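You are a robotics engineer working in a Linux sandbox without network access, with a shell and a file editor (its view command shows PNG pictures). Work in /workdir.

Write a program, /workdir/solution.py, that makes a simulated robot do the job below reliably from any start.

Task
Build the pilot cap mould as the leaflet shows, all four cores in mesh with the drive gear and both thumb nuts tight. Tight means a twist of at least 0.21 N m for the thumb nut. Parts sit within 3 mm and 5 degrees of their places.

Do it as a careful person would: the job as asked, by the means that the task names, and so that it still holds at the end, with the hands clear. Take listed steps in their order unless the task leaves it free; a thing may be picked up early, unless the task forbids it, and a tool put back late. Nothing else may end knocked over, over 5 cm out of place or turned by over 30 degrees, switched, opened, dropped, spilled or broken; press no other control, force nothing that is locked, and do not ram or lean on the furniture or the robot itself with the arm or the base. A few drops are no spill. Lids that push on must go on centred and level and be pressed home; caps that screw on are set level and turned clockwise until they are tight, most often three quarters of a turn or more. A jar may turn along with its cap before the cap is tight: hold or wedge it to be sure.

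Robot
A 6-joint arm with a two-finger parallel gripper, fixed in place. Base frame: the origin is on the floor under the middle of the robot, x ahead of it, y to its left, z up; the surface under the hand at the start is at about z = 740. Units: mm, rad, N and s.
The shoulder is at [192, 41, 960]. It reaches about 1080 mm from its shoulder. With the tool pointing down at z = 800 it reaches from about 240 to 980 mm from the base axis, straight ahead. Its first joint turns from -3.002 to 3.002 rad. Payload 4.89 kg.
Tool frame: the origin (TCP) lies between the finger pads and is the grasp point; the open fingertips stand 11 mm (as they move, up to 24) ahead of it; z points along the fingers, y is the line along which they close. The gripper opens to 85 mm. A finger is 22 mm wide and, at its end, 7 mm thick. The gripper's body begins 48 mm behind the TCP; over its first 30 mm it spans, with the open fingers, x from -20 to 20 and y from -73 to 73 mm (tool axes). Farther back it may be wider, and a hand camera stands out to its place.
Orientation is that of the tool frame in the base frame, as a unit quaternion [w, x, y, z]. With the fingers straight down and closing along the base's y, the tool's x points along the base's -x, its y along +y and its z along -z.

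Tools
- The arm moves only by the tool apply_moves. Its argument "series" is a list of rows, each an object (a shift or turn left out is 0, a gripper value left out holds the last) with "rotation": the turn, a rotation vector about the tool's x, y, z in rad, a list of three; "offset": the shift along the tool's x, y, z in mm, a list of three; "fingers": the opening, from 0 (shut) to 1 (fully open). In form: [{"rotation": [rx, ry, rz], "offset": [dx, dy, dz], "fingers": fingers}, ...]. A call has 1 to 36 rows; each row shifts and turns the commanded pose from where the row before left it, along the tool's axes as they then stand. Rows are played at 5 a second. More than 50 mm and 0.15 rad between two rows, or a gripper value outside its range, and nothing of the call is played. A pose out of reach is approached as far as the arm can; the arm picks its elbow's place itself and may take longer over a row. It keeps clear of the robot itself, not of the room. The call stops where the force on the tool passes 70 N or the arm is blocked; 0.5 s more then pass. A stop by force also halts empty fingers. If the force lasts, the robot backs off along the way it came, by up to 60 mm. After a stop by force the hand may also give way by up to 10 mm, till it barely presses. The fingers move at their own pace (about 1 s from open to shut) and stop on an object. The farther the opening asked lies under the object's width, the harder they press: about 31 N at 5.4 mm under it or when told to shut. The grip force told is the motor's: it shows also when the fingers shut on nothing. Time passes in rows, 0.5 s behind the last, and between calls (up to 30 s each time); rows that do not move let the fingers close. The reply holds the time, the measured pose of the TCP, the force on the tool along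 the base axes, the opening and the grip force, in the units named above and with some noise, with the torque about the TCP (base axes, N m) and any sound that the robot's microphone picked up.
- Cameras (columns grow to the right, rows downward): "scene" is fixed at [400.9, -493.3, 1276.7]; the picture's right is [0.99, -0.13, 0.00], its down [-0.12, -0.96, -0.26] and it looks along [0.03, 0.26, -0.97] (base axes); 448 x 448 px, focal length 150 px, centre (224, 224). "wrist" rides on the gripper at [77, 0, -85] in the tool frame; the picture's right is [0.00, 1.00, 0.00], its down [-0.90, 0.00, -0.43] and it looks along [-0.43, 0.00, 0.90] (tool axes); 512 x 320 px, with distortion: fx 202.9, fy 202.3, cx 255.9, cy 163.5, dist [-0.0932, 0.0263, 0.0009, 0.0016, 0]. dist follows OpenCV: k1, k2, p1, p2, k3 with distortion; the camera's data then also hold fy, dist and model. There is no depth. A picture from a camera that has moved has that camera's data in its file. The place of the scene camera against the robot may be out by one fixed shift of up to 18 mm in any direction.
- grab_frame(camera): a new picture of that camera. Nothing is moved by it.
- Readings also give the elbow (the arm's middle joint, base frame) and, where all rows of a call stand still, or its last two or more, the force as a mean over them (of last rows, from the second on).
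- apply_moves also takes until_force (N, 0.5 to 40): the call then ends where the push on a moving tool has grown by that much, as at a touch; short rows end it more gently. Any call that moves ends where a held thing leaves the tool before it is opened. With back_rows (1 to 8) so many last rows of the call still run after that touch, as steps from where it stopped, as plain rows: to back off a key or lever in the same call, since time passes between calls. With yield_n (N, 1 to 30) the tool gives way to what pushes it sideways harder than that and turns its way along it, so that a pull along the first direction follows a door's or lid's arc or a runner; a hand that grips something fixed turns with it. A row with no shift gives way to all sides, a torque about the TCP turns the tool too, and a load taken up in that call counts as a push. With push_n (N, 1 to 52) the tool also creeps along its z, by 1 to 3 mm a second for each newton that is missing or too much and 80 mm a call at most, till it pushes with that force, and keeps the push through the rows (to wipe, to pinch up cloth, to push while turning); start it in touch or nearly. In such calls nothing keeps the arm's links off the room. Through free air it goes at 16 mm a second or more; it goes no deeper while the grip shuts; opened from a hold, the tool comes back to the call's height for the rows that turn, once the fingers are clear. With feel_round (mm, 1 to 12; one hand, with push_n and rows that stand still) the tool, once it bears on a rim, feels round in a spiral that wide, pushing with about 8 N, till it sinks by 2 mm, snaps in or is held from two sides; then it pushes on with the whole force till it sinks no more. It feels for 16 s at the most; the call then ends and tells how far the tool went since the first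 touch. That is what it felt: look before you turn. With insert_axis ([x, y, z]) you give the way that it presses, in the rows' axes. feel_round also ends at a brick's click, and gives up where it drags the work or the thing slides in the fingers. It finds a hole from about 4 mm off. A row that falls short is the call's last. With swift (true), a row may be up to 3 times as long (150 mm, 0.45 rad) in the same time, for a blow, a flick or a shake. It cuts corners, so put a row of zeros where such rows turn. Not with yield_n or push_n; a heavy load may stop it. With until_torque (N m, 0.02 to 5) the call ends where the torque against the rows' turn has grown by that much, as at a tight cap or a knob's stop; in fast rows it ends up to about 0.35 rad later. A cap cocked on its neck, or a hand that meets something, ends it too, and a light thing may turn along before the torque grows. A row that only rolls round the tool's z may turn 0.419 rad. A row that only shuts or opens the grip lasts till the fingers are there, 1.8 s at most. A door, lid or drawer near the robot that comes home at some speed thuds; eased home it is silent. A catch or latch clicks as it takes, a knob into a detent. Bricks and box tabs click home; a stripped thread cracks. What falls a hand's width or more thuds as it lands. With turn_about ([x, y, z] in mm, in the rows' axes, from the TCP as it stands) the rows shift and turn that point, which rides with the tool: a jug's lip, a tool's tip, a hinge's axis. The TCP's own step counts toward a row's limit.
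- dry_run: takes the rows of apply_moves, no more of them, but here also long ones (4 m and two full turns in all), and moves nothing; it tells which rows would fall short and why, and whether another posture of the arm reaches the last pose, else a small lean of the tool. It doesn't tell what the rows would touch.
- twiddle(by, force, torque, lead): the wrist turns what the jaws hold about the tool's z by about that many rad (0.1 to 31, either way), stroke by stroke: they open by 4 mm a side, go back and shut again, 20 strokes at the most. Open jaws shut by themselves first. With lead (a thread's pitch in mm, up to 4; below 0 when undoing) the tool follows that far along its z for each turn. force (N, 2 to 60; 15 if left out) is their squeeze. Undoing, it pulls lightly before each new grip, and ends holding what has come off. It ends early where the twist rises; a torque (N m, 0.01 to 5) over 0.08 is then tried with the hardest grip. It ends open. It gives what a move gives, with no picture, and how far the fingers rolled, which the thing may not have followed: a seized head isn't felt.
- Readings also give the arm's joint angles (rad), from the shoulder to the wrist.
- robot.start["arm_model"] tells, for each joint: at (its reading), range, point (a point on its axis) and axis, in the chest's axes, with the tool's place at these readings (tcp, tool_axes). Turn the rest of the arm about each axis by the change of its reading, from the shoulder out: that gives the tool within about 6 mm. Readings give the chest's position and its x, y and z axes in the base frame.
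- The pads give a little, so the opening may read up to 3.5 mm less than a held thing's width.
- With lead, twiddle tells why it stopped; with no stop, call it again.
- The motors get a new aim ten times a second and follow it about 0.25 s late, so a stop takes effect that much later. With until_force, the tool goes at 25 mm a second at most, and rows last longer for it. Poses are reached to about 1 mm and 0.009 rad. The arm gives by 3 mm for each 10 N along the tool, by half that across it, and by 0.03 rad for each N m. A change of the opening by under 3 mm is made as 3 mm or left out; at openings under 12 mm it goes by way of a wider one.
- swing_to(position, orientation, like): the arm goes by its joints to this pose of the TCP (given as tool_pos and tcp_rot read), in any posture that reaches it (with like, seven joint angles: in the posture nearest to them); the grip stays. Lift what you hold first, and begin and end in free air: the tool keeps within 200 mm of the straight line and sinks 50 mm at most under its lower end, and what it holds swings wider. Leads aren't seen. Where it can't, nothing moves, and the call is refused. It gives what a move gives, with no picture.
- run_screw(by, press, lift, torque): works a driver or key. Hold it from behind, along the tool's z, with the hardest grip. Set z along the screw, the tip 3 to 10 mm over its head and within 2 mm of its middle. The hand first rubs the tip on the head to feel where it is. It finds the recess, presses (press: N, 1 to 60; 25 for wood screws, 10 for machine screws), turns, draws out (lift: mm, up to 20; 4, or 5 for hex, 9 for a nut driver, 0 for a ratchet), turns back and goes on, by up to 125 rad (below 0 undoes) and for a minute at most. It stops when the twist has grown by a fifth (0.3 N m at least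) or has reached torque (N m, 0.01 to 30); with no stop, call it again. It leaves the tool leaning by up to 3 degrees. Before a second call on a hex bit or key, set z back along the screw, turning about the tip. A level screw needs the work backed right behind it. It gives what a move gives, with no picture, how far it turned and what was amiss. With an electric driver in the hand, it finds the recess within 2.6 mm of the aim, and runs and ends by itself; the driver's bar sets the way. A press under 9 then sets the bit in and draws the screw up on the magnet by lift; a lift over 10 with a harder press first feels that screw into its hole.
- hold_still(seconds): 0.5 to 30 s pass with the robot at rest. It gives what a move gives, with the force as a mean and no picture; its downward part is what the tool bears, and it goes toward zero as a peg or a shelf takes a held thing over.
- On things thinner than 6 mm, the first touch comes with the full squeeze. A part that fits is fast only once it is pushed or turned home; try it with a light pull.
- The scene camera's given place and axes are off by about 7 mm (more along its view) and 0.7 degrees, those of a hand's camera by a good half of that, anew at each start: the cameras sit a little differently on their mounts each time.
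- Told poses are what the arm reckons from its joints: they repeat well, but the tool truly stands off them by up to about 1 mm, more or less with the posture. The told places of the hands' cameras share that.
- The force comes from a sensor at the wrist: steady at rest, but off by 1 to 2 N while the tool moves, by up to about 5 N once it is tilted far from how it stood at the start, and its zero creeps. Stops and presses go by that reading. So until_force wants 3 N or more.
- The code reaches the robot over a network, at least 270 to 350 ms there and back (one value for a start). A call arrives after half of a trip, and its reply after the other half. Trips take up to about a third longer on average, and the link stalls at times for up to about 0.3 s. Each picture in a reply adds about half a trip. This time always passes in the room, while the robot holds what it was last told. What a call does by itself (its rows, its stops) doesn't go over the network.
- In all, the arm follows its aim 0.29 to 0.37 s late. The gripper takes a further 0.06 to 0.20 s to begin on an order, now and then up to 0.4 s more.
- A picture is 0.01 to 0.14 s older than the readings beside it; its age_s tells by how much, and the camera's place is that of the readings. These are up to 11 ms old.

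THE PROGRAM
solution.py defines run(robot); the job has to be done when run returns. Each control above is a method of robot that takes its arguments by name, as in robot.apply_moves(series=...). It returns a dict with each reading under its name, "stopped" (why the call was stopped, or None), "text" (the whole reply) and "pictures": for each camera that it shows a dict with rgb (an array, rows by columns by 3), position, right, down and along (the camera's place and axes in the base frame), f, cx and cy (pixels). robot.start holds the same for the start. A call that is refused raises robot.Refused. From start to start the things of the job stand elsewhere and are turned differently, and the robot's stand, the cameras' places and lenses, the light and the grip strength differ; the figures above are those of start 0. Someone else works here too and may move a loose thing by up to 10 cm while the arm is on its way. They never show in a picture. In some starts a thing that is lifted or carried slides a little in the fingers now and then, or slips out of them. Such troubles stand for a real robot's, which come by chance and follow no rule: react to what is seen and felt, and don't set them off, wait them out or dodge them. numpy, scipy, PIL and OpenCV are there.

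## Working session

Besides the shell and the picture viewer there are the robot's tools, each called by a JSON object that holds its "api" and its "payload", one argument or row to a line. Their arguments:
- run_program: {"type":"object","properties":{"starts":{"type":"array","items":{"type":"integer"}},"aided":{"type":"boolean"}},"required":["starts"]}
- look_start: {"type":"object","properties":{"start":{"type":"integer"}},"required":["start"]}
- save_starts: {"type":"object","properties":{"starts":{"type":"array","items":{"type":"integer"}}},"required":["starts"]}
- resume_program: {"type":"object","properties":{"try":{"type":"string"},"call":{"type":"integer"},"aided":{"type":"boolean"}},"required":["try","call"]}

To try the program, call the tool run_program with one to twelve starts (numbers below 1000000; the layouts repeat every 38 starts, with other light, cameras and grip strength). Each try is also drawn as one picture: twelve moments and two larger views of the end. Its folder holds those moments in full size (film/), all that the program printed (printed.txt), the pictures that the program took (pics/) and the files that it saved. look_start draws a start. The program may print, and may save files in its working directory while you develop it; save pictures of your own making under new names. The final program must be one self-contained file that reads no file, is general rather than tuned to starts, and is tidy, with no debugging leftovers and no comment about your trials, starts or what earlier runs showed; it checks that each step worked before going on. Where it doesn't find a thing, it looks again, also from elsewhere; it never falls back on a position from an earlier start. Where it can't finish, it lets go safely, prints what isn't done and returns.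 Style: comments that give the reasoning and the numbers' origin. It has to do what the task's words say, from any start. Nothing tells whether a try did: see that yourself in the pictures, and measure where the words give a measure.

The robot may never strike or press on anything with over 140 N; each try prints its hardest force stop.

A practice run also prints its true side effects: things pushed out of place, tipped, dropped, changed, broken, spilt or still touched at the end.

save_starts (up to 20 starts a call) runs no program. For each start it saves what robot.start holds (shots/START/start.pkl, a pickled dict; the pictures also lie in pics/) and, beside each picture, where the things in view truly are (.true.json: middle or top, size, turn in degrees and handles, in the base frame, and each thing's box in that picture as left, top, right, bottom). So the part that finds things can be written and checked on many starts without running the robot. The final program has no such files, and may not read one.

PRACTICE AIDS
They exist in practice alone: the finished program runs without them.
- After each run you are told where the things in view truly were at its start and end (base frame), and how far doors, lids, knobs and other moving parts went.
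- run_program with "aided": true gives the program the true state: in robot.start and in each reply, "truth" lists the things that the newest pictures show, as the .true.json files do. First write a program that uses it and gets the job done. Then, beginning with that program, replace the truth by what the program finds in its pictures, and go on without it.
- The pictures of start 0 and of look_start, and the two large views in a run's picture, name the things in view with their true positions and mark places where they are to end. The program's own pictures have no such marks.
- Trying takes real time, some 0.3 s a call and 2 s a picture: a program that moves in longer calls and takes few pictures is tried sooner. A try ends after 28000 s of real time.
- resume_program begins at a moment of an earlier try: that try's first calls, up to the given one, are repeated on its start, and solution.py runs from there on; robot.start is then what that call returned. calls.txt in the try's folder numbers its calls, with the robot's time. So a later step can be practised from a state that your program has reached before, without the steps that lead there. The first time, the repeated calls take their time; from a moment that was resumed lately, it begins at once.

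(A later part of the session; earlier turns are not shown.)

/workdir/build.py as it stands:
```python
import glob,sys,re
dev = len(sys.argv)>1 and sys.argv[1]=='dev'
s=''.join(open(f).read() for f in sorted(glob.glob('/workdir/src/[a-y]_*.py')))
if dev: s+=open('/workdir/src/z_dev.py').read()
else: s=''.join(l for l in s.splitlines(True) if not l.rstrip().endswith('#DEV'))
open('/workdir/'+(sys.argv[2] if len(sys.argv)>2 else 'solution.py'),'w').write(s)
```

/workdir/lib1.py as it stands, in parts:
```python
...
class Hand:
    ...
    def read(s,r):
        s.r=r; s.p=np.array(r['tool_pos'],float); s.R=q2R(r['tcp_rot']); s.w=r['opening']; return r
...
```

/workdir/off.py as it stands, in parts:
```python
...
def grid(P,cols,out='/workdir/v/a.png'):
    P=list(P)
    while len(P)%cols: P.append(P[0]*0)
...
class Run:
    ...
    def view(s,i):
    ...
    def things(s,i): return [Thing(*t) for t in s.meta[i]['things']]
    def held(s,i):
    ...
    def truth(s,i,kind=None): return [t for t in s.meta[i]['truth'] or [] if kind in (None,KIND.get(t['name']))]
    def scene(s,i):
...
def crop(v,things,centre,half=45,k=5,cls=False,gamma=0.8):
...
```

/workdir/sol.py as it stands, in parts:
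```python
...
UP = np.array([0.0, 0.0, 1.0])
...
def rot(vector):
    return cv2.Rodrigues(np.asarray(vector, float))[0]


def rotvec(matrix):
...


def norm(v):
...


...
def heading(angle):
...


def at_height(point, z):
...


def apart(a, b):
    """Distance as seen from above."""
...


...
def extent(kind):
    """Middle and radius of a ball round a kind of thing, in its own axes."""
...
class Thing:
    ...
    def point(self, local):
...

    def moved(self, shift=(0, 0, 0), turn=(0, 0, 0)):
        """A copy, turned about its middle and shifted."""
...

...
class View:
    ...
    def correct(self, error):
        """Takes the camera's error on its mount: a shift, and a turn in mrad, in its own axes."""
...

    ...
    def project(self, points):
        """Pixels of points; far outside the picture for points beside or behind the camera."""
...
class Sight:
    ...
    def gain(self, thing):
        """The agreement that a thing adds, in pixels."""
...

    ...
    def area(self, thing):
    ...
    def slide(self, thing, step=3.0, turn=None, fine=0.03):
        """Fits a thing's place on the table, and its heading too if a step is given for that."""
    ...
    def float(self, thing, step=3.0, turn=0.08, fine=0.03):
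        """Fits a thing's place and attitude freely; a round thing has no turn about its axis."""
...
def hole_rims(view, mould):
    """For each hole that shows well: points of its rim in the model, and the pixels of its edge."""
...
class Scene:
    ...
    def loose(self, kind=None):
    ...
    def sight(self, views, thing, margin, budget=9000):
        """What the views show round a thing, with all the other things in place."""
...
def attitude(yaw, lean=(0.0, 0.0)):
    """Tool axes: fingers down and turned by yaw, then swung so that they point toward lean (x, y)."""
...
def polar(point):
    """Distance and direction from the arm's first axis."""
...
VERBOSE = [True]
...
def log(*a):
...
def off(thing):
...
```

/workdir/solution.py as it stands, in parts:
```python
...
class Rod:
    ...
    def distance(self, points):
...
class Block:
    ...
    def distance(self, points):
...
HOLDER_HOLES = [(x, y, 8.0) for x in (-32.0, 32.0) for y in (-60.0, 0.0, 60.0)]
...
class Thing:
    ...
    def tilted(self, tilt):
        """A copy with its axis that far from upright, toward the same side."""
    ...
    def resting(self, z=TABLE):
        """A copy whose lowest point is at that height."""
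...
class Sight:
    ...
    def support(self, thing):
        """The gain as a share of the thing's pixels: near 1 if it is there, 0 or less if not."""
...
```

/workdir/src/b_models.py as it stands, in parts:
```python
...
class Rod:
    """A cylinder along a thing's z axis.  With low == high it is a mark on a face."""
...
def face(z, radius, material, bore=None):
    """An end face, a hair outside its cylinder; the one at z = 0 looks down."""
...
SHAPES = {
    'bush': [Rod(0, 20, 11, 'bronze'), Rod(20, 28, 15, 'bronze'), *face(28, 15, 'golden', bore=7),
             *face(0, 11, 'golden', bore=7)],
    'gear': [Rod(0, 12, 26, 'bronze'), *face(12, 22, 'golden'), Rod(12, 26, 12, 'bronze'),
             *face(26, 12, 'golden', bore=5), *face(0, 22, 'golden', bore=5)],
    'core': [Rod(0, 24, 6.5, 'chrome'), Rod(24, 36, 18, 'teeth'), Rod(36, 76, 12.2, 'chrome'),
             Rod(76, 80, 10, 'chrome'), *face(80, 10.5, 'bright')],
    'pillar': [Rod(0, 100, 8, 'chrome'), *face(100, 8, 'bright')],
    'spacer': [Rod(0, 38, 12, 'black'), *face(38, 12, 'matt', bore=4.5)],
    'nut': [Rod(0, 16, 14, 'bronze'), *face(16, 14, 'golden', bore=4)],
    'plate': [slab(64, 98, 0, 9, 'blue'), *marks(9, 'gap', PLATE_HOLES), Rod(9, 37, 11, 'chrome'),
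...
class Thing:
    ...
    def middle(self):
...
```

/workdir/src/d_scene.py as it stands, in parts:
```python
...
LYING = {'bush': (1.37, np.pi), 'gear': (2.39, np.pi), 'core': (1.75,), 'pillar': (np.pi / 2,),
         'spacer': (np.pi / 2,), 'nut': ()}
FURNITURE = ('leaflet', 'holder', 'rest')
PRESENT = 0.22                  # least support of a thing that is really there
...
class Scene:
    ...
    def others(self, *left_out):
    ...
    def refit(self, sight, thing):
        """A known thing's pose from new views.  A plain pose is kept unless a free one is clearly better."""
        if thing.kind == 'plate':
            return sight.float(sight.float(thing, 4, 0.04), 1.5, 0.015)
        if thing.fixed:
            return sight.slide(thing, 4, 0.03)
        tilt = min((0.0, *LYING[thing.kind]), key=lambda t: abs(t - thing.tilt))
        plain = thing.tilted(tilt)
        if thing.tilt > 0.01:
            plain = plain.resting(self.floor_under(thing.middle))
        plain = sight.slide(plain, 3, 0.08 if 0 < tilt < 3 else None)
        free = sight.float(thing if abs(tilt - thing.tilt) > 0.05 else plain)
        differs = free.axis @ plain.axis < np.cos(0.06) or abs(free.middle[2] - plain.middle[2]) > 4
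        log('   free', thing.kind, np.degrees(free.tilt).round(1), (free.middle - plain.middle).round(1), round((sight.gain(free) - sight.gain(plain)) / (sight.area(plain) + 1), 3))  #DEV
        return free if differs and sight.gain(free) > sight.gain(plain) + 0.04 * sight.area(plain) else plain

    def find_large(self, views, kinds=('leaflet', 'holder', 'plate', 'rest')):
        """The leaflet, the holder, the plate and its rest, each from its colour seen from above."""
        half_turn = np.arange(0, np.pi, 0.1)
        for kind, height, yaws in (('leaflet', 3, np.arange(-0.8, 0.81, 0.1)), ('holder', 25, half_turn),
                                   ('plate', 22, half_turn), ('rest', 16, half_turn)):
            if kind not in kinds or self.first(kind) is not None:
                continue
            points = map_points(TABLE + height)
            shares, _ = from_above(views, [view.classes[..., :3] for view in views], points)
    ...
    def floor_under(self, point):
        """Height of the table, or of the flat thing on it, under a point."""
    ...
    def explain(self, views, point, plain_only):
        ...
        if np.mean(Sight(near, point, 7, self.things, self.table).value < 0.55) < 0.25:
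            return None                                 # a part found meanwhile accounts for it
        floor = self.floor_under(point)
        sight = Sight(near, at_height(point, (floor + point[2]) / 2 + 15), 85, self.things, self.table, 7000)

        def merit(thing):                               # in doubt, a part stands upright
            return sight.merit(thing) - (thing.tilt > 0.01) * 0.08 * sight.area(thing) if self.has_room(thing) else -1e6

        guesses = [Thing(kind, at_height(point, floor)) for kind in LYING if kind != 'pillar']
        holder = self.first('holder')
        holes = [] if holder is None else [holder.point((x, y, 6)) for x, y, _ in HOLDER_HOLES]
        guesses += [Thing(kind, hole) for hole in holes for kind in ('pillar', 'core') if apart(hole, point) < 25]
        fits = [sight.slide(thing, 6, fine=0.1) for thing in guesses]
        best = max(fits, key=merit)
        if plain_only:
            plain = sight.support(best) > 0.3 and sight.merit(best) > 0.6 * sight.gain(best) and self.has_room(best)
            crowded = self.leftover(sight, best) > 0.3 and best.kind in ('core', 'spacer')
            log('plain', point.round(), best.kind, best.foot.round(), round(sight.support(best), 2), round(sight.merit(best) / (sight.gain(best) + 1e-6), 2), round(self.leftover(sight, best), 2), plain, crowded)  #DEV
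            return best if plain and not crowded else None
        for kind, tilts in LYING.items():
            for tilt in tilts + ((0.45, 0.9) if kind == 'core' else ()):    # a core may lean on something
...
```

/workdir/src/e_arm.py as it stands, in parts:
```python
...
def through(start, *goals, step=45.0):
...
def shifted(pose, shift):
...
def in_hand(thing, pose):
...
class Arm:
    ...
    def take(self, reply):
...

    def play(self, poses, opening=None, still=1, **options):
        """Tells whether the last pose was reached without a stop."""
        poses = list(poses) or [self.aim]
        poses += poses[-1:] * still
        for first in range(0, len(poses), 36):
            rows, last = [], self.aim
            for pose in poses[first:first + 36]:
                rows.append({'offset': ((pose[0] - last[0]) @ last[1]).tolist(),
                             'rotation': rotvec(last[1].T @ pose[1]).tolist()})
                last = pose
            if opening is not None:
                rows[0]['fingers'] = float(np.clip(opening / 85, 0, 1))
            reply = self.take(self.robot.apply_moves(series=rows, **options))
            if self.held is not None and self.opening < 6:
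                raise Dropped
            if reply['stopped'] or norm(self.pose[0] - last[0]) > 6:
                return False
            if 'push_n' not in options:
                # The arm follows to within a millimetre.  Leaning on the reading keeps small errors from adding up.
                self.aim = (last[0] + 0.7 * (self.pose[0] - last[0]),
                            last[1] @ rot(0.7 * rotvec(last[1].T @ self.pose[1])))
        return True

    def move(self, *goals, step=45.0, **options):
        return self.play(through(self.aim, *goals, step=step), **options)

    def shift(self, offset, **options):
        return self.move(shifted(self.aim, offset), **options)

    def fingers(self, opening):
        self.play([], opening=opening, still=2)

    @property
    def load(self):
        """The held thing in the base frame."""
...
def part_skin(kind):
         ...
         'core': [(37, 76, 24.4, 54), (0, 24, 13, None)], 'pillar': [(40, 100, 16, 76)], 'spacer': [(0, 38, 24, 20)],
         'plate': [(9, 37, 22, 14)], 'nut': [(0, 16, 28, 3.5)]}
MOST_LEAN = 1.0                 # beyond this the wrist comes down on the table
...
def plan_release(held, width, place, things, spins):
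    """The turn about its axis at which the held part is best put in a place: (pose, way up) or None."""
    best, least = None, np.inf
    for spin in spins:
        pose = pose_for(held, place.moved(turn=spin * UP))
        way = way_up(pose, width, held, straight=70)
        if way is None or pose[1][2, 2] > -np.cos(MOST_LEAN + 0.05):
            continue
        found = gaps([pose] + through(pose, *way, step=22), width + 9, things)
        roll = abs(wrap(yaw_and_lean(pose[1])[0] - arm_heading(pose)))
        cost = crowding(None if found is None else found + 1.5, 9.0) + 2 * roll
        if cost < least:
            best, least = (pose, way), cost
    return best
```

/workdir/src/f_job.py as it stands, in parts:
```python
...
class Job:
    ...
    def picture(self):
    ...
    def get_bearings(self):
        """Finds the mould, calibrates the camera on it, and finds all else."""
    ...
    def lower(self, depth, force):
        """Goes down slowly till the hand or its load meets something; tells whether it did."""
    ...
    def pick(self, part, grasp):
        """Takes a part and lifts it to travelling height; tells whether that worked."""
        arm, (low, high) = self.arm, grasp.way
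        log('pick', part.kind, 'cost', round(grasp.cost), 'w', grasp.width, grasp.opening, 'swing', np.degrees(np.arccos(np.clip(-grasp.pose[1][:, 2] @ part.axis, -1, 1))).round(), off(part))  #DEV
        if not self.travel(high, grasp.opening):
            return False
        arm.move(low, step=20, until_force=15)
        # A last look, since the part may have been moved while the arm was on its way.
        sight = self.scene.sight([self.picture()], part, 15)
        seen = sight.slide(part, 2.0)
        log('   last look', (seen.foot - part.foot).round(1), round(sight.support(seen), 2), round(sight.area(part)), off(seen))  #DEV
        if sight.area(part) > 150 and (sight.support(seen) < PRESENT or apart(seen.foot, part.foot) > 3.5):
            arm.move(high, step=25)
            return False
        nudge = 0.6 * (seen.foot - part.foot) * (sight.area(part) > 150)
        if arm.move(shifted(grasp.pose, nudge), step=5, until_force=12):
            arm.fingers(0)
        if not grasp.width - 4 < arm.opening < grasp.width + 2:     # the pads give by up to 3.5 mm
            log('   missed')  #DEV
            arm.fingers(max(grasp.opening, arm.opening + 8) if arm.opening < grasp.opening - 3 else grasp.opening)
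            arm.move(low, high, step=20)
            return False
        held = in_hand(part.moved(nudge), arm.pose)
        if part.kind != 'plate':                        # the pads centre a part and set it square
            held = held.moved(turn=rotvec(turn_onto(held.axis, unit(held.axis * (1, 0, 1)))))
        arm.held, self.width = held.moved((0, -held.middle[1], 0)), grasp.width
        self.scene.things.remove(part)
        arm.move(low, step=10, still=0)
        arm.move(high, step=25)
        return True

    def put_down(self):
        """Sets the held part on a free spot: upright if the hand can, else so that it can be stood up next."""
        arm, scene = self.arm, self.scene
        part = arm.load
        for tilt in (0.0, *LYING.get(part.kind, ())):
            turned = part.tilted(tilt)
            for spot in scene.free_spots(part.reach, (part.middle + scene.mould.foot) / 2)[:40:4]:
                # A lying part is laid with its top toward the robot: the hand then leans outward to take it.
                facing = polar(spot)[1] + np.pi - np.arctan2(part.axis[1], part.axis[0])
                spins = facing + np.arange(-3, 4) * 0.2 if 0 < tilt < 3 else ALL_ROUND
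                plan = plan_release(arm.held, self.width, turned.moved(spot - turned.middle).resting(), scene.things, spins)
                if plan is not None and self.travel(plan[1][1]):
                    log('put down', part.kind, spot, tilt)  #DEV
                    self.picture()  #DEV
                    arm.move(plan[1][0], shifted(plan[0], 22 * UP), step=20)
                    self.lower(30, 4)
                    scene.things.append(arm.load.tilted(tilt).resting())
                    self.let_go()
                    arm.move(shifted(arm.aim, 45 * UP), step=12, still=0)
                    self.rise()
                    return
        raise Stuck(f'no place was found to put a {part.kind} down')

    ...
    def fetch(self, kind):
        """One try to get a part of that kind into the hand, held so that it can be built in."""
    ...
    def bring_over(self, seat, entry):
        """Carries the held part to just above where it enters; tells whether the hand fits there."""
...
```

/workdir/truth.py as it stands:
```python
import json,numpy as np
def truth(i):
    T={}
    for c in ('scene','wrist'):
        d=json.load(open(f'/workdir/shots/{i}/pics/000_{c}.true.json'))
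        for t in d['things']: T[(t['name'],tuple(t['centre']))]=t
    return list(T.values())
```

View /workdir/v/a.png

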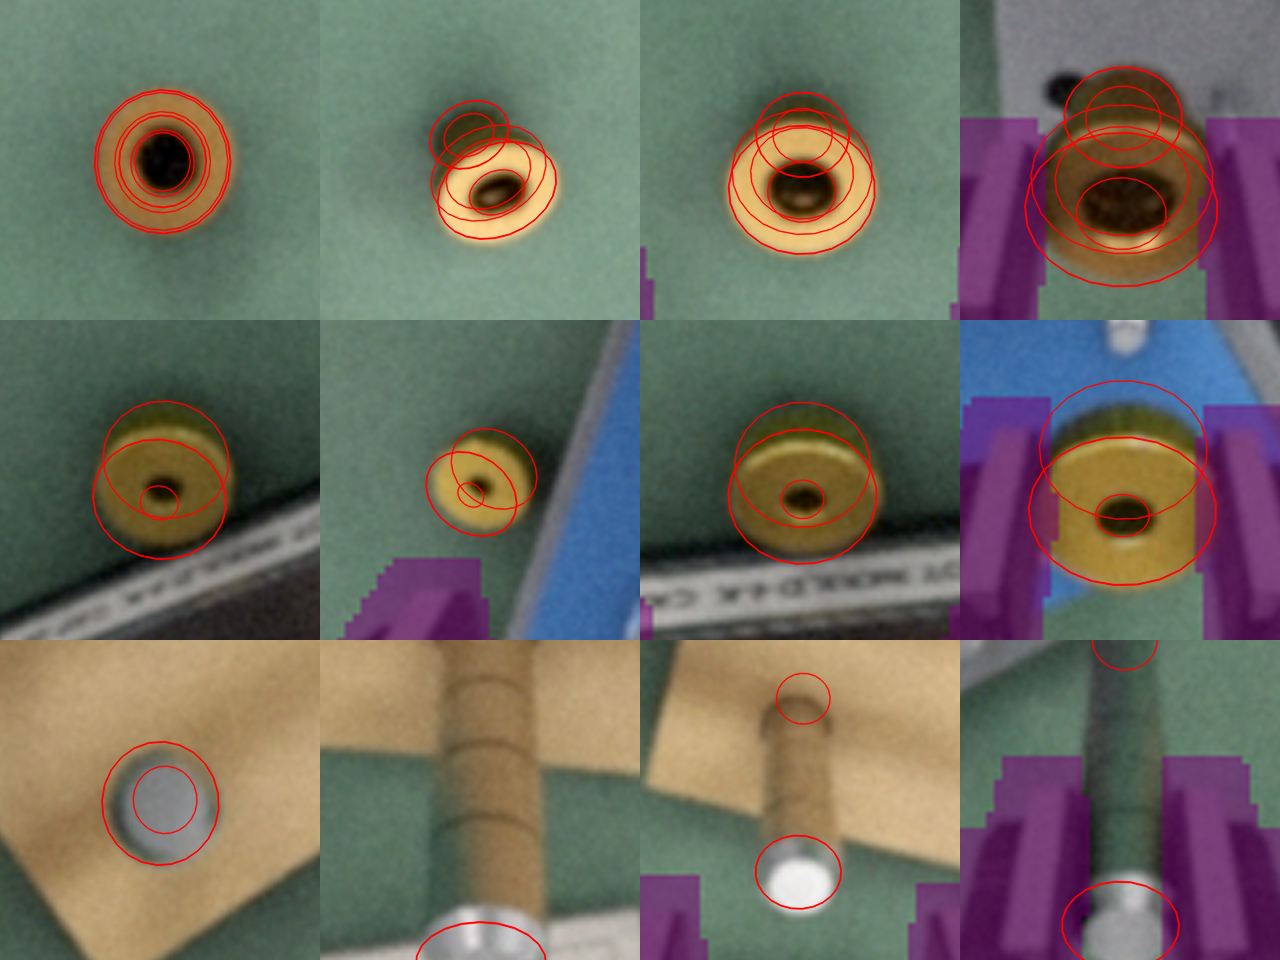

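```bash
cd /workdir; cat > t5.py <<'EOF'
from off import *
import re
sol.VERBOSE[0]=False
def picks(name):
    out=[];cur=[];kind=None
    for l in open(f'runs/{name}/log.txt'):
        w=l.split()
        if l.startswith('inspect'): cur=[];kind=w[1]
        elif l.startswith('   pic') and kind: cur.append(int(w[1]))
        elif l.startswith('   last look') and kind: out.append((kind,cur)); kind=None
    return out
if __name__=='__main__':
  for name in ('011_start0','011_start1','011_start3'):
    r=Run(name)
    for kind,ids in picks(name):
        if kind=='plate': continue
        V=[r.view(i) for i in ids]; sc=r.scene(ids[-1]); t=min(sc.loose(kind),key=lambda t:apart(t.foot,V[-1].tcp))
        T=[x for i in ids[:-1] for x in r.truth(i,kind) if apart(x['centre'],t.middle)<12]
        if not T or T[0]['tilt']>3: continue
        c=np.array(T[0]['centre'],float); t.axes=np.eye(3); t.foot=at_height(t.middle,0)+UP*(c[2]-extent(kind)[0][2])
        e=lambda vs:((sc.sight(vs,t,15).slide(t,2).middle-c)@attitude(polar(c)[1]))[:2].round(1)
        ang=[round(np.degrees(np.arctan2(apart(v.eye,c),v.eye[2]-c[2]))) for v in V]
        print(name[-1],kind,ang,'top',e(V[:1]),'two',e(V[:-1]),'last',e(V[-1:]))
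EOF
python3 t5.py
cat > t6.py <<'EOF'
from off import *
r=Run('011_start1'); P=[]
for i in (129,130,133,134,145,149,153,157,135,158):
    v=r.view(i); t=r.held(i) or min([t for t in r.things(i) if t.kind=='nut'] or [Thing('nut',v.tcp-50*UP)],key=lambda t:apart(t.foot,v.tcp))
    P.append(crop(v,[],t.middle,36,4,gamma=0.6))
grid(P,5)
EOF
python3 t6.py
```

```text
0 bush [0, 35, 26] top [0.8 0.6] two [0.3 0.6] last [-0.7  0.8]
0 bush [17, 19, 25] top [0.1 0.6] two [0.7 0.5] last [0.5 1.2]
0 bush [16, 20, 25] top [0.4 0.5] two [0.6 0.3] last [ 0.2 -1.2]
0 bush [0, 34, 25] top [0.1 0.6] two [0.  0.5] last [-1.1  0.6]
0 bush [0, 34, 25] top [0.2 0.6] two [-0.   0.5] last [-1.4  1.1]
0 gear [0, 35, 26] top [0.5 0.1] two [0.8 0.2] last [0.4 0.4]
0 core [17, 19, 34, 25] top [-0.9  1.1] two [-0.2  0.9] last [ 0.6 -0.1]
0 core [14, 48, 28, 24] top [-0.9 -0.7] two [-0.7  0.4] last [-0.1  1.1]
0 core [1, 34, 34, 25] top [-0.4  0.5] two [-0.3  0.7] last [-0.8  0.6]
0 core [1, 35, 34, 25] top [-0.5  0.2] two [0.2 0.5] last [0.  0.2]
0 pillar [0, 35, 23] top [-0.4  0.2] two [-0.   0.5] last [0.9 1.1]
0 pillar [1, 34, 35, 28] top [-21.9   1.5] two [-19.8   1.5] last [1.  0.3]
1 bush [1, 35, 25] top [-1.2  0.4] two [-1.7  0.7] last [-2.8  0.9]
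1 bush [18, 20, 26] top [-1.9  0.6] two [-1.2  0.8] last [-0.4  1.3]
1 bush [1, 35, 26] top [-1.3  0.3] two [-1.6  0.5] last [-2.3  0.7]
1 bush [1, 37, 26] top [-1.4  0.3] two [-1.7  0.5] last [-2.2  0.4]
1 gear [1, 39, 26] top [-1.7  0.7] two [-1.5  1. ] last [-1.8  1. ]
1 core [1, 35, 35, 25] top [-1.6 -0.3] two [-1.   0.3] last [-1.4 -0.1]
1 core [1, 34, 34, 25] top [-2.1  0.3] two [-1.7  0.7] last [-2.4  0.2]
1 core [1, 34, 34, 25] top [-1.3 -0.1] two [-1.5  0.1] last [-2.1  0.1]
1 core [1, 35, 34, 25] top [-2.4  0.4] two [-1.4  0.8] last [-2.   1.4]
1 pillar [1, 34, 24] top [-2.4  0.4] two [-2.3  1.1] last [-0.5  0.8]
1 pillar [17, 21, 24] top [-0.2  0.3] two [-1.4  0.1] last [-1.6  1.5]
1 pillar [18, 19, 24] top [0.4 0.6] two [-0.7  0.8] last [-0.2 -0.6]
1 spacer [17, 20, 27] top [-0.1  0.7] two [-0.9  0.3] last [-0.9  0. ]
1 spacer [1, 35, 27] top [-0.7  2.3] two [-0.5  1.9] last [-0.5  1.6]
1 nut [0, 34, 34, 41] top [-1.3  0.5] two [-2.3  0.4] last [-3.7  1.8]
1 nut [16, 21, 28] top [-1.5  1. ] two [-0.7  0.8] last [-1.2 -1.4]
1 nut [1, 35, 38] top [-0.6  1.5] two [-1.5  1.6] last [-13.    4.9]
1 nut [1, 35, 40] top [-0.3  0.8] two [-1.4  1. ] last [-3.4  1.7]
1 nut [16, 21, 24] top [-1.8  1. ] two [-0.8  0.8] last [ 1.7 -0.2]
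1 nut [18, 20, 24] top [-1.8  1.3] two [-0.9  1.2] last [ 0.9 -0.2]
1 nut [18, 20, 28] top [-2.3  0.9] two [-1.6  0.6] last [-1.7 -1.8]
3 bush [0, 33, 24] top [-0.5  1.8] two [-0.5  2. ] last [-1.6  2. ]
3 bush [1, 33, 24] top [-0.5  0.5] two [-0.8  0.5] last [-1.9  0.6]
3 bush [13, 35, 24] top [-0.2  1.6] two [-0.3  2.2] last [-1.1  2.1]
3 bush [1, 33, 23] top [-0.5  1.4] two [-0.4  1.5] last [-0.9  2.2]
3 gear [1, 33, 24] top [-1.4  1.7] two [-0.7  1.8] last [-1.2  1.6]
3 core [1, 33, 33, 24] top [-1.2  0.6] two [-0.1  1.3] last [-0.1  1.6]
3 core [15, 19, 34, 24] top [-1.4  2.3] two [-1.3  1.7] last [-0.8  1.5]
3 core [2, 33, 33, 23] top [-2.   0.2] two [-1.6  0.4] last [-1.8  0.9]
3 core [1, 32, 34, 23] top [-1.8  1.3] two [-0.7  1.8] last [-1.3  2. ]
3 pillar [1, 33, 26] top [-1.7  1.1] two [-0.3  1.5] last [0.8 1. ]
```

View /workdir/v/a.png

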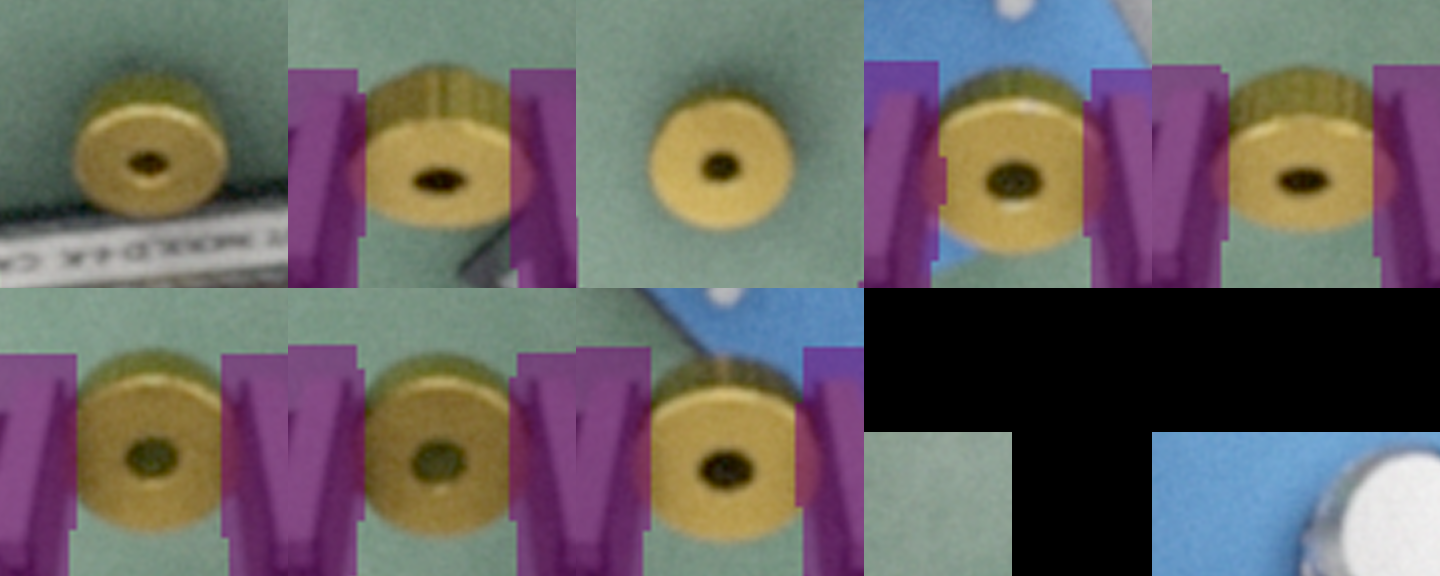

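```bash
cd /workdir; cat > t7.py <<'EOF'
from off import *
sol.VERBOSE[0]=False
for name in ('011_start0','011_start1','011_start3'):
    r=Run(name); n=next(i for i,m in enumerate(r.meta) if len(m['things'])>8)
    V=[r.view(i) for i in range(n)]; mould=r.things(n)[0]
    rims=[(v,*rim) for v in V for rim in hole_rims(v,mould)]
    print(name,n,len(rims),[ (i,sum(1 for x in rims if x[0] is v)) for i,v in enumerate(V) if any(x[0] is v for x in rims)])
    for mode in ('base','tilt','tilt+z','close'):
        R=[x for x in rims if mode!='close' or x[0].tcp[2]<990]
        def misses(u):
            placed,res=mould.moved((u[6],u[7],u[12] if mode=='tilt+z' else 0),u[8]/1000*UP),[u[:6]/(6,6,10,10,10,10),u[10:]/5]
            for v,rim,spokes,px in R:
                v.correct(u[:6])
                if mode.startswith('tilt'):
                    a=polar(v.tcp)[1]; T=rot((u[10]*heading(a)+u[11]*heading(a+np.pi/2))/1000)
                    v.eye=v.tcp+T@(v.eye-v.tcp); v.axes=v.axes@T.T
                inner,outer=(v.project(placed.point(rim+k*spokes)) for k in (u[9],u[9]+1))
                o=(outer-inner)/np.linalg.norm(outer-inner,axis=1,keepdims=True)
                res.append(((px-inner)*o).sum(1)/0.5)
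            return np.concatenate(res)
        s=least_squares(misses,np.r_[r.error,np.zeros(7)],loss='soft_l1')
        print('  ',mode,s.x.round(2),round(s.cost),round(np.std(s.fun)*0.5,3))
EOF
python3 t7.py; python3 -c "
from truth import *
for t in truth(1):
    if t['name'] in ('thumb nut','guide pillar','black spacer'): print(t)" | cut -c1-250 | sort -u -k2,3
```

```text
011_start0 25 88 [(0, 5), (1, 1), (2, 3), (3, 5), (6, 4), (7, 6), (8, 6), (9, 6), (10, 2), (13, 2), (14, 5), (15, 3), (16, 1), (18, 6), (19, 6), (20, 6), (21, 5), (22, 5), (23, 6), (24, 5)]
   base [ 0.78  1.2  -2.13 -3.25  8.    0.36  0.    0.   -0.   -0.49 -0.    0.   -0.  ] 524 0.4
   tilt [ 0.28  1.09 -2.13 -2.75  5.88 -1.08 -0.18 -0.27 -0.56 -0.49 -2.57  0.47  0.  ] 521 0.398
   tilt+z [ 0.29 -0.04  0.21 -2.66  5.92 -1.09 -0.2  -0.27 -0.59 -0.49 -2.57  0.57 -2.59] 520 0.398
   close [ 0.99  1.72 -1.45 -6.08  9.33 -2.44  0.03  0.01 -3.49 -0.36  0.   -0.   -0.  ] 202 0.365
011_start1 25 88 [(0, 5), (1, 1), (2, 3), (3, 5), (6, 3), (7, 6), (8, 6), (9, 6), (10, 2), (13, 2), (14, 5), (15, 3), (16, 1), (18, 6), (19, 6), (20, 6), (21, 5), (22, 6), (23, 6), (24, 5)]
   base [ 0.7  -2.14 -1.7  -5.8   1.    3.91  0.    0.   -0.05 -0.67  0.    0.    0.  ] 521 0.403
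   tilt [ 0.43 -1.96 -1.74 -6.63 -0.19  3.13  0.03 -0.2  -0.35 -0.66 -1.41 -0.87 -0.  ] 520 0.403
   tilt+z [ 0.41 -0.34 -5.07 -6.78 -0.23  3.13  0.04 -0.2  -0.33 -0.66 -1.44 -1.03  3.69] 520 0.403
   close [ 1.43 -1.78 -1.06 -7.87  4.8  -1.86  0.03 -0.01 -7.05 -0.55  0.   -0.    0.  ] 223 0.382
011_start3 25 87 [(0, 3), (1, 5), (2, 2), (3, 3), (6, 1), (7, 6), (8, 6), (9, 6), (10, 5), (13, 4), (14, 5), (15, 3), (18, 6), (19, 6), (20, 5), (21, 5), (22, 5), (23, 6), (24, 5)]
   base [-0.51  4.99 -1.58  1.21  0.26  5.38  0.    0.   -0.05 -0.53  0.   -0.   -0.  ] 483 0.385
   tilt [ 0.14  5.62 -1.64 -1.64  2.98  7.17  0.51  0.13  0.54 -0.52  3.23 -2.93 -0.  ] 476 0.382
   tilt+z [ 0.14  5.71 -1.82 -1.64  2.98  7.17  0.51  0.13  0.54 -0.52  3.23 -2.94  0.2 ] 476 0.382
   close [-0.13  5.61 -1.31 -1.79  2.42  2.5   0.03  0.02 -3.87 -0.4   0.   -0.   -0.  ] 186 0.351
{'name': 'black spacer', 'centre': [491.0, -307.0, 759.0], 'size': [24.0, 24.0, 38.0], 'yaw': -176.0, 'tilt': 0, 'foot_top_z': [740.0, 778.0], 'box': [317, 194, 331, 212]}
{'name': 'guide pillar', 'centre': [662.0, -2.0, 796.0], 'size': [16.0, 16.0, 100.0], 'yaw': -97.0, 'tilt': 0, 'foot_top_z': [746.0, 846.0], 'box': [415, 248, 440, 271]}
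{'name': 'thumb nut', 'centre': [523.0, -244.0, 748.0], 'size': [28.0, 28.0, 16.0], 'yaw': -33.0, 'tilt': 0, 'foot_top_z': [740.0, 756.0], 'box': [343, 205, 351, 215]}
```

```bash
cd /workdir; python3 - <<'EOF'
import re
def sub(f,a,b):
    s=open(f).read(); assert s.count(a)==1,(f,a,s.count(a)); open(f,'w').write(s.replace(a,b))
e='src/e_arm.py'
s=open(e).read()
i,j=s.index("    def play(self, poses"),s.index("    def move(self, *goals")
s=s[:i]+'''    def play(self, poses, opening=None, still=1, **options):
        """Tells whether the last pose was reached without a stop."""
        poses = list(poses) or [self.aim]
        poses += poses[-1:] * still
        for first in range(0, len(poses), 36):
            path = [self.aim] + poses[first:first + 36]
            rows = [{'offset': ((b[0] - a[0]) @ a[1]).tolist(), 'rotation': rotvec(a[1].T @ b[1]).tolist()}
                    for a, b in zip(path, path[1:])]
            if opening is not None:
                rows[0]['fingers'] = float(np.clip(opening / 85, 0, 1))
            stopped = self.take(self.robot.apply_moves(series=rows, **options))['stopped']
            if stopped and "row's line" in stopped:     # a touch leaves the commanded pose on the path
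                self.aim = min(through(*path, step=0.2), key=lambda pose: norm(pose[0] - self.pose[0]))
            elif not stopped and 'push_n' not in options:
                self.aim = self.trimmed(path[-1])
            if self.held is not None and self.opening < 6:
                raise Dropped
            if stopped or norm(self.pose[0] - path[-1][0]) > 6:
                return False
        return True

    def trimmed(self, aim):
        """The commanded pose, drawn toward the reading so that errors of reckoning fade.

        The joints move in steps that are worth up to 0.9 mm and 0.008 rad at the tool.  A miss
        within that says little; one beyond it is real, unless the hand is leaning on something.
        """
        if norm(self.reply['force']) > 5:
            return aim
        miss, turn = self.pose[0] - aim[0] - 0.35 * UP, rotvec(self.pose[1] @ aim[1].T)
        return aim[0] + miss - 0.88 * np.clip(miss, -0.9, 0.9), rot(turn - 0.88 * np.clip(turn, -0.008, 0.008)) @ aim[1]

'''+s[j:]
s=s.replace("if way is None or pose[1][2, 2] > -np.cos(MOST_LEAN + 0.05):","if way is None or pose[1][2, 2] > 0.1:")
open(e,'w').write(s)
m='src/b_models.py'
sub(m,"""'pillar': [Rod(0, 100, 8, 'chrome'), *face(100, 8, 'bright')],""","""'pillar': [Rod(0, 97, 8, 'chrome'), Rod(97, 100, 6.8, 'bright'), *face(100, 6.5, 'bright')],""")
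sub(m,"""'nut': [Rod(0, 16, 14, 'bronze'), *face(16, 14, 'golden', bore=4)],""","""'nut': [Rod(0, 6, 9, 'bronze'), Rod(6, 16, 14, 'bronze'), *face(16, 14, 'golden', bore=3.5)],""")
EOF
cat > t8.py <<'EOF'
from off import *
from t5 import picks
sol.VERBOSE[0]=False
def data(kind):
    D=[]
    for name in ('011_start0','011_start1','011_start3'):
        r=Run(name)
        for k,ids in picks(name):
            if k!=kind: continue
            V=[r.view(i) for i in ids]; sc=r.scene(ids[-1]); t=min(sc.loose(kind),key=lambda t:apart(t.foot,V[-1].tcp))
            T=[x for i in ids for x in r.truth(i,kind) if apart(x['centre'],t.middle)<12]
            if not T or T[0]['tilt']>3 or not [x for x in r.truth(ids[-1],kind) if x['centre']==T[0]['centre']]: continue
            c=np.array(T[0]['centre'],float); t.axes=np.eye(3); t.foot=c-UP*extent(kind)[0][2]
            D.append((sc.sight(V,t,15),t))
    return D
def score(D): return round(np.mean([s.gain(s.slide(t,1.5,fine=0.1)) for s,t in D]))
D=data('nut'); print(len(D))
for z in (0,2,4,6,8):
    row=[]
    for r in (6,8,10,12):
        SHAPES['nut'][0]=Rod(0,z+.01,r,'bronze'); SHAPES['nut'][1]=Rod(z,16,14,'bronze'); row.append(score(D))
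    print('nut',z,row)
SHAPES['nut'][0]=Rod(0,6,9,'bronze'); SHAPES['nut'][1]=Rod(6,16,14,'bronze')
for kind in ('nut','pillar','spacer','bush','core'):
    print(kind,[(round(np.degrees(f.tilt)),round(f.middle[2]-p.middle[2],1),round((s.gain(f)-s.gain(p))/s.area(p),2)) for s,t in data(kind)[:7] for p in [s.slide(t,2)] for f in [s.float(p)]])
EOF
python3 t8.py | sed 's/np.float64//g'
```

```text
6
nut 0 [2452, 2452, 2452, 2452]
nut 2 [2494, 2494, 2494, 2493]
nut 4 [2526, 2526, 2526, 2520]
nut 6 [2546, 2546, 2545, 2532]
nut 8 [2544, 2545, 2545, 2533]
nut [(3, (1.9), 0.02), (6, (2.2), 0.03), (1, (2.4), 0.03), (2, (3.1), 0.03), (3, (2.8), 0.03), (6, (2.5), 0.03)]
pillar [(3, (-1.4), 0.02), (2, (-1.5), 0.02), (6, (-1.6), 0.04), (1, (-1.2), 0.01), (1, (-0.8), 0.01), (7, (-2.1), 0.07)]
spacer [(2, (-2.4), 0.03), (2, (-3.4), 0.05)]
bush [(3, (1.8), 0.02), (2, (2.2), 0.02), (2, (2.1), 0.02), (3, (1.2), 0.01), (2, (1.8), 0.02), (4, (1.3), 0.03), (1, (2.5), 0.02)]
core [(3, (0.8), 0.02), (2, (1.1), 0.01), (2, (0.3), 0.01), (2, (-0.1), 0.01), (2, (-0.5), 0.01), (2, (-0.2), 0.01), (2, (0.1), 0.01)]
```

```bash
cd /workdir; cat > ed.py <<'EOF'
def sub(f,a,b):
    f='/workdir/src/'+f; s=open(f).read(); assert s.count(a)==1,(f,a,s.count(a)); open(f,'w').write(s.replace(a,b))
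def block(f,a,b,new):
    f='/workdir/src/'+f; s=open(f).read(); assert s.count(a)==1,(f,a,s.count(a)); i=s.index(a); j=s.index(b,i+1) if b else len(s); open(f,'w').write(s[:i]+new+s[j:])
EOF
python3 - <<'EOF'
from ed import *
sub('e_arm.py',"'nut': [(0, 16, 28, 3.5)]","'nut': [(6, 16, 28, 3.5)]")
sub('d_scene.py',"'nut': ()}","'nut': (np.pi / 2, np.pi)}")
block('d_scene.py',"        tilt = min((0.0, *LYING[thing.kind])","    def find_large",'''        tilt = min((0.0, *LYING[thing.kind]), key=lambda t: abs(t - thing.tilt))
        plain = thing.tilted(tilt)
        if thing.tilt > 0.01:
            plain = plain.resting(self.floor_under(thing.middle))
        plain = sight.slide(plain, 3, 0.08 if 0 < tilt < 3 else None)
        if tilt == 0 and any(apart(hole, plain.foot) < 6 for hole in self.holder_holes()):
            return plain
        free = sight.float(thing if abs(tilt - thing.tilt) > 0.05 else plain)
        differs = free.axis @ plain.axis < np.cos(0.08) or abs(free.middle[2] - plain.middle[2]) > 4.5
        propped = min(other.distance(free.point(part_skin(free.kind))).min() for other in self.others(thing)) < 5
        log('   free', thing.kind, np.degrees(free.tilt).round(1), (free.middle - plain.middle).round(1), round((sight.gain(free) - sight.gain(plain)) / (sight.area(plain) + 1), 3), propped)  #DEV
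        return free if differs and propped and sight.gain(free) > sight.gain(plain) + 0.05 * sight.area(plain) else plain

    def holder_holes(self):
        holder = self.first('holder')
        return [] if holder is None else [holder.point((x, y, 6)) for x, y, _ in HOLDER_HOLES]

''')
block('d_scene.py',"        holder = self.first('holder')\n        holes = []","        fits = [sight.slide","""        guesses += [Thing(kind, hole) for hole in self.holder_holes() for kind in ('pillar', 'core') if apart(hole, point) < 25]
""")
sub('d_scene.py',"for kind in LYING if kind != 'pillar']","for kind in LYING if kind != 'pillar' or not plain_only]")
block('f_job.py',"        seen = sight.slide(part, 2.0)","            arm.fingers(0)",'''        seen, area = sight.slide(part, 2.0), sight.area(part)
        log('   last look', (seen.foot - part.foot).round(1), round(sight.support(part), 2), round(sight.support(seen), 2), round(area), off(seen))  #DEV
        elsewhere = apart(seen.foot, part.foot) > 3.5 and sight.gain(seen) > sight.gain(part) + 0.15 * area
        if area > 150 and (elsewhere or sight.support(seen) < PRESENT):
            arm.move(high, step=25)
            return False
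        if arm.move(grasp.pose, step=5, until_force=12):
''')
sub('f_job.py',"in_hand(part.moved(nudge), arm.pose)","in_hand(part, arm.pose)")
sub('f_job.py',"        arm.move(low, step=10, still=0)\n","        self.picture()  #DEV\n        arm.move(low, step=10, still=0)\n")
EOF
python3 build.py dev; cat >> solution.py <<'EOF'

def build(self):
    self.get_bearings(); arm, robot = self.arm, self.robot
    mould = self.scene.mould
    seat = Thing('bush', mould.point((30.05, 30.05, 9)), mould.axes, fixed=True)
    while not self.fetch('bush'): pass
    self.bring_over(seat, 19); top = arm.aim; X = top[1][:, 0]; Y = top[1][:, 1]
    def state(tag):
        d = arm.load.foot - seat.foot
        log('EXP', tag, 'h %.1f x %.1f y %.1f' % (d[2], d @ X, d @ Y), 'F', (np.array(arm.reply['force']) @ np.c_[X, Y, UP]).round(1), 'T', (np.array(arm.reply['ft_torque']) @ np.c_[X, Y, UP]).round(2), 'rot', np.degrees(rotvec(top[1].T @ arm.pose[1])).round(1), arm.reply['t'], (arm.reply['stopped'] or '')[:50])
    for mode in ('plain', 'push', 'yield', 'pushyield'):
        for dx, dy in ((1.5, 0), (-1.5, 0), (0, 2.2), (2.5, 0), (-2.5, 0)):
            arm.move(shifted(top, dx * X + dy * Y - 10 * UP), step=10)
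            tag = f'{mode} {dx} {dy}'
            h = arm.load.foot[2] - seat.foot[2]
            if mode == 'yield':
                arm.shift(-(h + 3) * UP, step=1.0, still=0, until_force=14, yield_n=2); arm.aim = arm.pose; state(tag)
            else:
                self.lower(h + 4, 14 if mode == 'plain' else 6); state(tag)
                if mode != 'plain' and arm.load.foot[2] - seat.foot[2] > 2:
                    for k in range(2):
                        arm.take(robot.apply_moves(series=[{}] * 10, push_n=9, **({'yield_n': 1.5} if mode == 'pushyield' else {}))); state('      then')
            arm.move(shifted(arm.aim, UP * (top[0][2] - arm.aim[0][2])), top, step=10); arm.move(top)
            self.picture()
Job.build = build
EOF
```

```text
(no output)
```

{"api": "run_program", "payload": {
  "starts": [0],
  "aided": true
}}

```text
start 0: the program ran to its end; ended at 379 s after 194 calls; force stops 0; side effects: none; picture: runs/013_start0/film.png
truly, at the start (base frame, mm): bronze bush middle [689.0, 202.0, 754.0], turned -39.0 degrees; geared core middle [809.0, -7.0, 780.0], turned 149.0 degrees; bronze bush middle [476.0, -216.0, 754.0], turned -159.0 degrees; geared core middle [765.0, 223.0, 780.0], turned -12.0 degrees; bronze bush middle [504.0, -65.0, 754.0], turned -49.0 degrees; geared core middle [730.0, -184.0, 780.0], turned -95.0 degrees; bronze bush middle [842.0, 109.0, 754.0], turned -44.0 degrees; geared core middle [504.0, 89.0, 780.0], turned -109.0 degrees; drive gear middle [498.0, -576.0, 753.0], turned 107.0 degrees; guide pillar middle [622.0, -18.0, 796.0], turned -92.0 degrees; black spacer middle [505.0, -336.0, 759.0], turned -159.0 degrees; guide pillar middle [686.0, -20.0, 796.0], turned -92.0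 degrees; black spacer middle [733.0, -447.0, 759.0], turned 152.0 degrees; stripper plate middle [733.0, -659.0, 775.0], turned -171.0 degrees; thumb nut middle [486.0, -390.0, 748.0], turned 104.0 degrees; thumb nut middle [507.0, -286.0, 748.0], turned 67.0 degrees
truly, at the end (base frame, mm): bronze bush middle [689.0, 202.0, 754.0], turned -39.0 degrees; geared core middle [809.0, -7.0, 780.0], turned 149.0 degrees; bronze bush middle [364.0, -329.0, 754.0], turned 165.0 degrees; geared core middle [765.0, 223.0, 780.0], turned -12.0 degrees; bronze bush middle [504.0, -65.0, 754.0], turned -49.0 degrees; geared core middle [730.0, -184.0, 780.0], turned -95.0 degrees; bronze bush middle [842.0, 109.0, 754.0], turned -44.0 degrees; geared core middle [504.0, 89.0, 780.0], turned -109.0 degrees; drive gear middle [498.0, -576.0, 753.0], turned 107.0 degrees; guide pillar middle [622.0, -18.0, 796.0], turned -92.0 degrees; black spacer middle [505.0, -336.0, 759.0], turned -159.0 degrees; guide pillar middle [686.0, -20.0, 796.0], turned -92.0 degrees; black spacer middle [733.0, -447.0, 759.0], turned 152.0 degrees; stripper plate middle [733.0, -659.0, 775.0], turned -171.0 degrees; thumb nut middle [486.0, -390.0, 748.0], turned 104.0 degrees; thumb nut middle [507.0, -286.0, 748.0], turned 67.0 degrees
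The mould is built and both thumb nuts are tight.
```

```bash
cd /workdir; grep "EXP\|held ERR\|Error" runs/013_start0/log.txt | sed 's/stopped in row//; s/the force on the tool changed.*/touch/; s/ *pic.*held//' | cut -c1-140 | awk '/^ ERR/{printf "  %s\n",$0; next}{printf "\n%s",$0}' | grep -v '^$'
```

```text
   ERR [-0.7  0.4  0. ] t0
   ERR [-0.2  0.3 -0.5] t0
EXP plain 1.5 0 h -0.2 x 0.3 y -0.6 F [-1.7  0.1  8.5] T [-0.09 -0.07  0.03] rot [ 0.2 -0.3 -0. ] 133.5    ERR [-2.  -0.4 -0.5] t1
EXP plain -1.5 0 h 16.1 x -0.9 y -0.1 F [-0.3 -0.5 -0.7] T [-0.07  0.04  0.  ] rot [ 0.1 -0.  -0. ] 141.7  7: touch   ERR [-0.4 -0.5 -1.7] t1
EXP plain 0 2.2 h -1.2 x -0.4 y 0.1 F [ 1.6 -4.2  5.9] T [0.03 0.11 0.01] rot [ 0.2 -0.   0.1] 150.4    ERR [-0.1 -0.  -1. ] t0
EXP plain 2.5 0 h 15.1 x 1.0 y -0.4 F [-0.2 -0.6  0.8] T [-0.08  0.    0.  ] rot [-0.  -0.2 -0. ] 158.8  8: touch   ERR [ 0.8 -0.2 -3.1] t12
EXP plain -2.5 0 h 8.6 x -3.9 y -0.4 F [-0.8  0.2  0.1] T [ 0.08 -0.04  0.  ] rot [-0.  -0.3 -0. ] 167.1  10: touch   ERR [ 0.9 -0.2 -4. ] t9
EXP push 1.5 0 h 14.7 x 0.8 y 0.0 F [-1.2 -0.2  0.8] T [0.08 0.07 0.  ] rot [ 0.1 -0.2 -0. ] 174.7  6: touch
EXP       then h 14.2 x 0.4 y -0.6 F [-2.2  1.   7.1] T [0.09 0.05 0.  ] rot [ 0.1 -0.2 -0. ] 177.7 
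EXP       then h 14.1 x 0.1 y -0.6 F [-2.1  0.9  7.7] T [0.06 0.05 0.  ] rot [ 0.1 -0.2 -0. ] 181.0    ERR [ 0.5  0.4 -3.4] t9
EXP push -1.5 0 h 13.1 x -1.8 y -0.3 F [-2.  -1.   0.7] T [-0.03  0.13  0.  ] rot [ 0.1 -0.2 -0. ] 188.7  7: touch
EXP       then h 11.9 x -2.8 y -0.4 F [-2.8 -2.7  7.1] T [ 0.01 -0.07  0.02] rot [-0.1 -0.2 -0. ] 191.7 
EXP       then h 11.6 x -3.0 y -0.4 F [-3.9 -2.6  7.9] T [ 0.05 -0.14  0.02] rot [-0.1 -0.2 -0. ] 194.8    ERR [ 0.2  0.6 -3.7] t7
EXP push 0 2.2 h 15.7 x 1.3 y 2.5 F [-1.1 -0.8  0.5] T [-0.03  0.12  0.  ] rot [-0.1  0.2 -0. ] 202.3  6: touch
EXP       then h 15.6 x 1.1 y 2.5 F [0.4 0.1 9.4] T [-0.16  0.27  0.01] rot [-0.4  0.2 -0.1] 205.3 
EXP       then h 15.6 x 0.8 y 2.4 F [ 0.5 -1.9  7.2] T [-0.06  0.23  0.  ] rot [-0.1  0.2 -0. ] 208.3    ERR [ 0.7  0.5 -3.6] t8
EXP push 2.5 0 h 15.2 x 2.6 y 0.9 F [-0.5 -0.9  1.6] T [-0.09  0.    0.  ] rot [-0.1  0.2 -0. ] 215.7  6: touch
EXP       then h 15.0 x 2.1 y 0.8 F [-0.  -0.8  7.9] T [-0.18  0.02  0.  ] rot [-0.2  0.1 -0. ] 218.8 
EXP       then h 15.0 x 2.0 y 0.8 F [-0.6 -0.8  8. ] T [-0.17  0.05 -0.01] rot [-0.2  0.1 -0. ] 221.8    ERR [ 0.  -0.3 -3.2] t8
EXP push -2.5 0 h 7.4 x -2.2 y -0.5 F [-0.6 -0.2  0.1] T [0. 0. 0.] rot [ 0.4 -0.3 -0. ] 229.8  9: touch
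EXP       then h 7.1 x -2.2 y -0.5 F [1.4 1.  7.5] T [-0.04  0.07  0.  ] rot [ 0.4 -0.3 -0. ] 232.8 
EXP       then h 6.8 x -2.5 y -0.5 F [1.5 1.2 7.3] T [-0.02  0.06  0.  ] rot [ 0.4 -0.3 -0. ] 235.8    ERR [-0.6 -0.2 -3.1] t6
EXP yield 1.5 0 h 13.4 x -0.7 y -0.7 F [-1.9  0.1  1.3] T [-0.07  0.01  0.  ] rot [ 0.1  0.2 -0. ] 245.5  18: touch   ERR [ 0.5  0.3 -3.8] t12
EXP yield -1.5 0 h 8.0 x -3.6 y -0.4 F [0.3 0.5 2.2] T [ 0.05 -0.01  0.01] rot [ 0.7  0.5 -0. ] 256.5  24: touch   ERR [ 0.9  0.1 -4.3] t9
EXP yield 0 2.2 h 13.2 x -1.3 y 0.3 F [-0.2  0.1  0.3] T [ 0.05  0.01 -0.01] rot [-0.   0.4 -0. ] 266.2  17: touch   ERR [ 0.7  0.6 -3.9] t10
EXP yield 2.5 0 h 13.6 x 0.7 y -0.3 F [-1.2 -1.5  3.1] T [-0.18  0.   -0.01] rot [-0.   0.2 -0. ] 275.9  18: touch   ERR [ 0.5  0.3 -4.8] t13
EXP yield -2.5 0 h 8.0 x -3.9 y -0.5 F [-0.2 -0.8  2. ] T [-0.04 -0.11  0.  ] rot [ 0.2 -0.4 -0. ] 286.7  23: touch   ERR [ 0.7 -0.3 -3.9] t11
EXP pushyield 1.5 0 h 13.7 x 0.4 y -0.1 F [-1.7 -0.6  0.5] T [ 0.03  0.11 -0.03] rot [ 0.2 -0.  -0. ] 294.5  6: touch
EXP       then h 13.0 x -0.4 y -0.5 F [-3.   0.1  7.8] T [-0.03  0.13 -0.02] rot [ 0.2 -0.2 -0. ] 297.5 
EXP       then h 12.8 x -0.7 y -0.5 F [-2.9  0.5  7.7] T [ 0.04  0.11 -0.01] rot [ 0.2 -0.2 -0. ] 300.5    ERR [ 0.7 -0.1 -4.5] t12
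EXP pushyield -1.5 0 h 12.4 x -1.9 y -0.0 F [-1.3 -0.5  0.4] T [0.06 0.02 0.01] rot [-0.4 -0.  -0. ] 308.4  7: touch
EXP       then h 11.0 x -3.5 y -0.2 F [-2.6 -1.2  5.9] T [0.2  0.03 0.  ] rot [-0.   0.1 -0. ] 311.5 
EXP       then h 8.2 x -3.9 y -0.1 F [-2.5 -1.9  6.2] T [ 0.2  -0.05  0.  ] rot [-1.3 -0.  -0.1] 314.6    ERR [ 0.6  0.4 -4. ] t10
EXP pushyield 0 2.2 h 15.0 x 0.6 y 2.6 F [-0.3  0.1  1.6] T [ 0.1  -0.03 -0.01] rot [-0.2  0.2  0.3] 322.3  6: touch
EXP       then h 13.9 x 0.4 y 1.7 F [ 0.3 -1.9  7.7] T [ 0.07  0.19 -0.01] rot [-0.5  0.5  0.3] 325.3 
EXP       then h 13.8 x 0.2 y 1.5 F [-1.  -1.   9.5] T [ 0.03  0.13 -0.02] rot [-0.6  0.4  0.3] 328.3    ERR [ 0.2  0.4 -4.3] t10
EXP pushyield 2.5 0 h 14.3 x 2.4 y 0.3 F [-1.6 -1.1  1.3] T [-0.06  0.12 -0.02] rot [-0.  -0.  -0.3] 335.8  6: touch
EXP       then h 14.1 x 2.3 y 0.0 F [-2.1 -2.3  7. ] T [-0.03  0.11 -0.02] rot [ 0.1 -0.2 -0.3] 338.8 
EXP       then h 14.1 x 2.3 y 0.0 F [-1.9 -2.4  6.9] T [-0.04  0.08 -0.02] rot [ 0.1 -0.2 -0.3] 341.8    ERR [ 0.5 -0.  -4.4] t10
EXP pushyield -2.5 0 h 8.3 x -3.2 y -0.4 F [-2.7 -0.6  1.3] T [0.03 0.06 0.  ] rot [-0.4 -0.   0.2] 349.8  8: touch
EXP       then h 8.1 x -3.1 y -0.6 F [-1.9  0.5  7.6] T [ 0.   -0.04 -0.01] rot [-0.   0.1  0.2] 352.9 
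EXP       then h 7.8 x -3.0 y -0.6 F [-1.8  0.7  7.5] T [ 0.03 -0.04  0.  ] rot [-0.   0.1  0.2] 355.9    ERR [-0.   0.1 -4.3] t9
   ERR [-0.  -0.1 -3.6] t8
```

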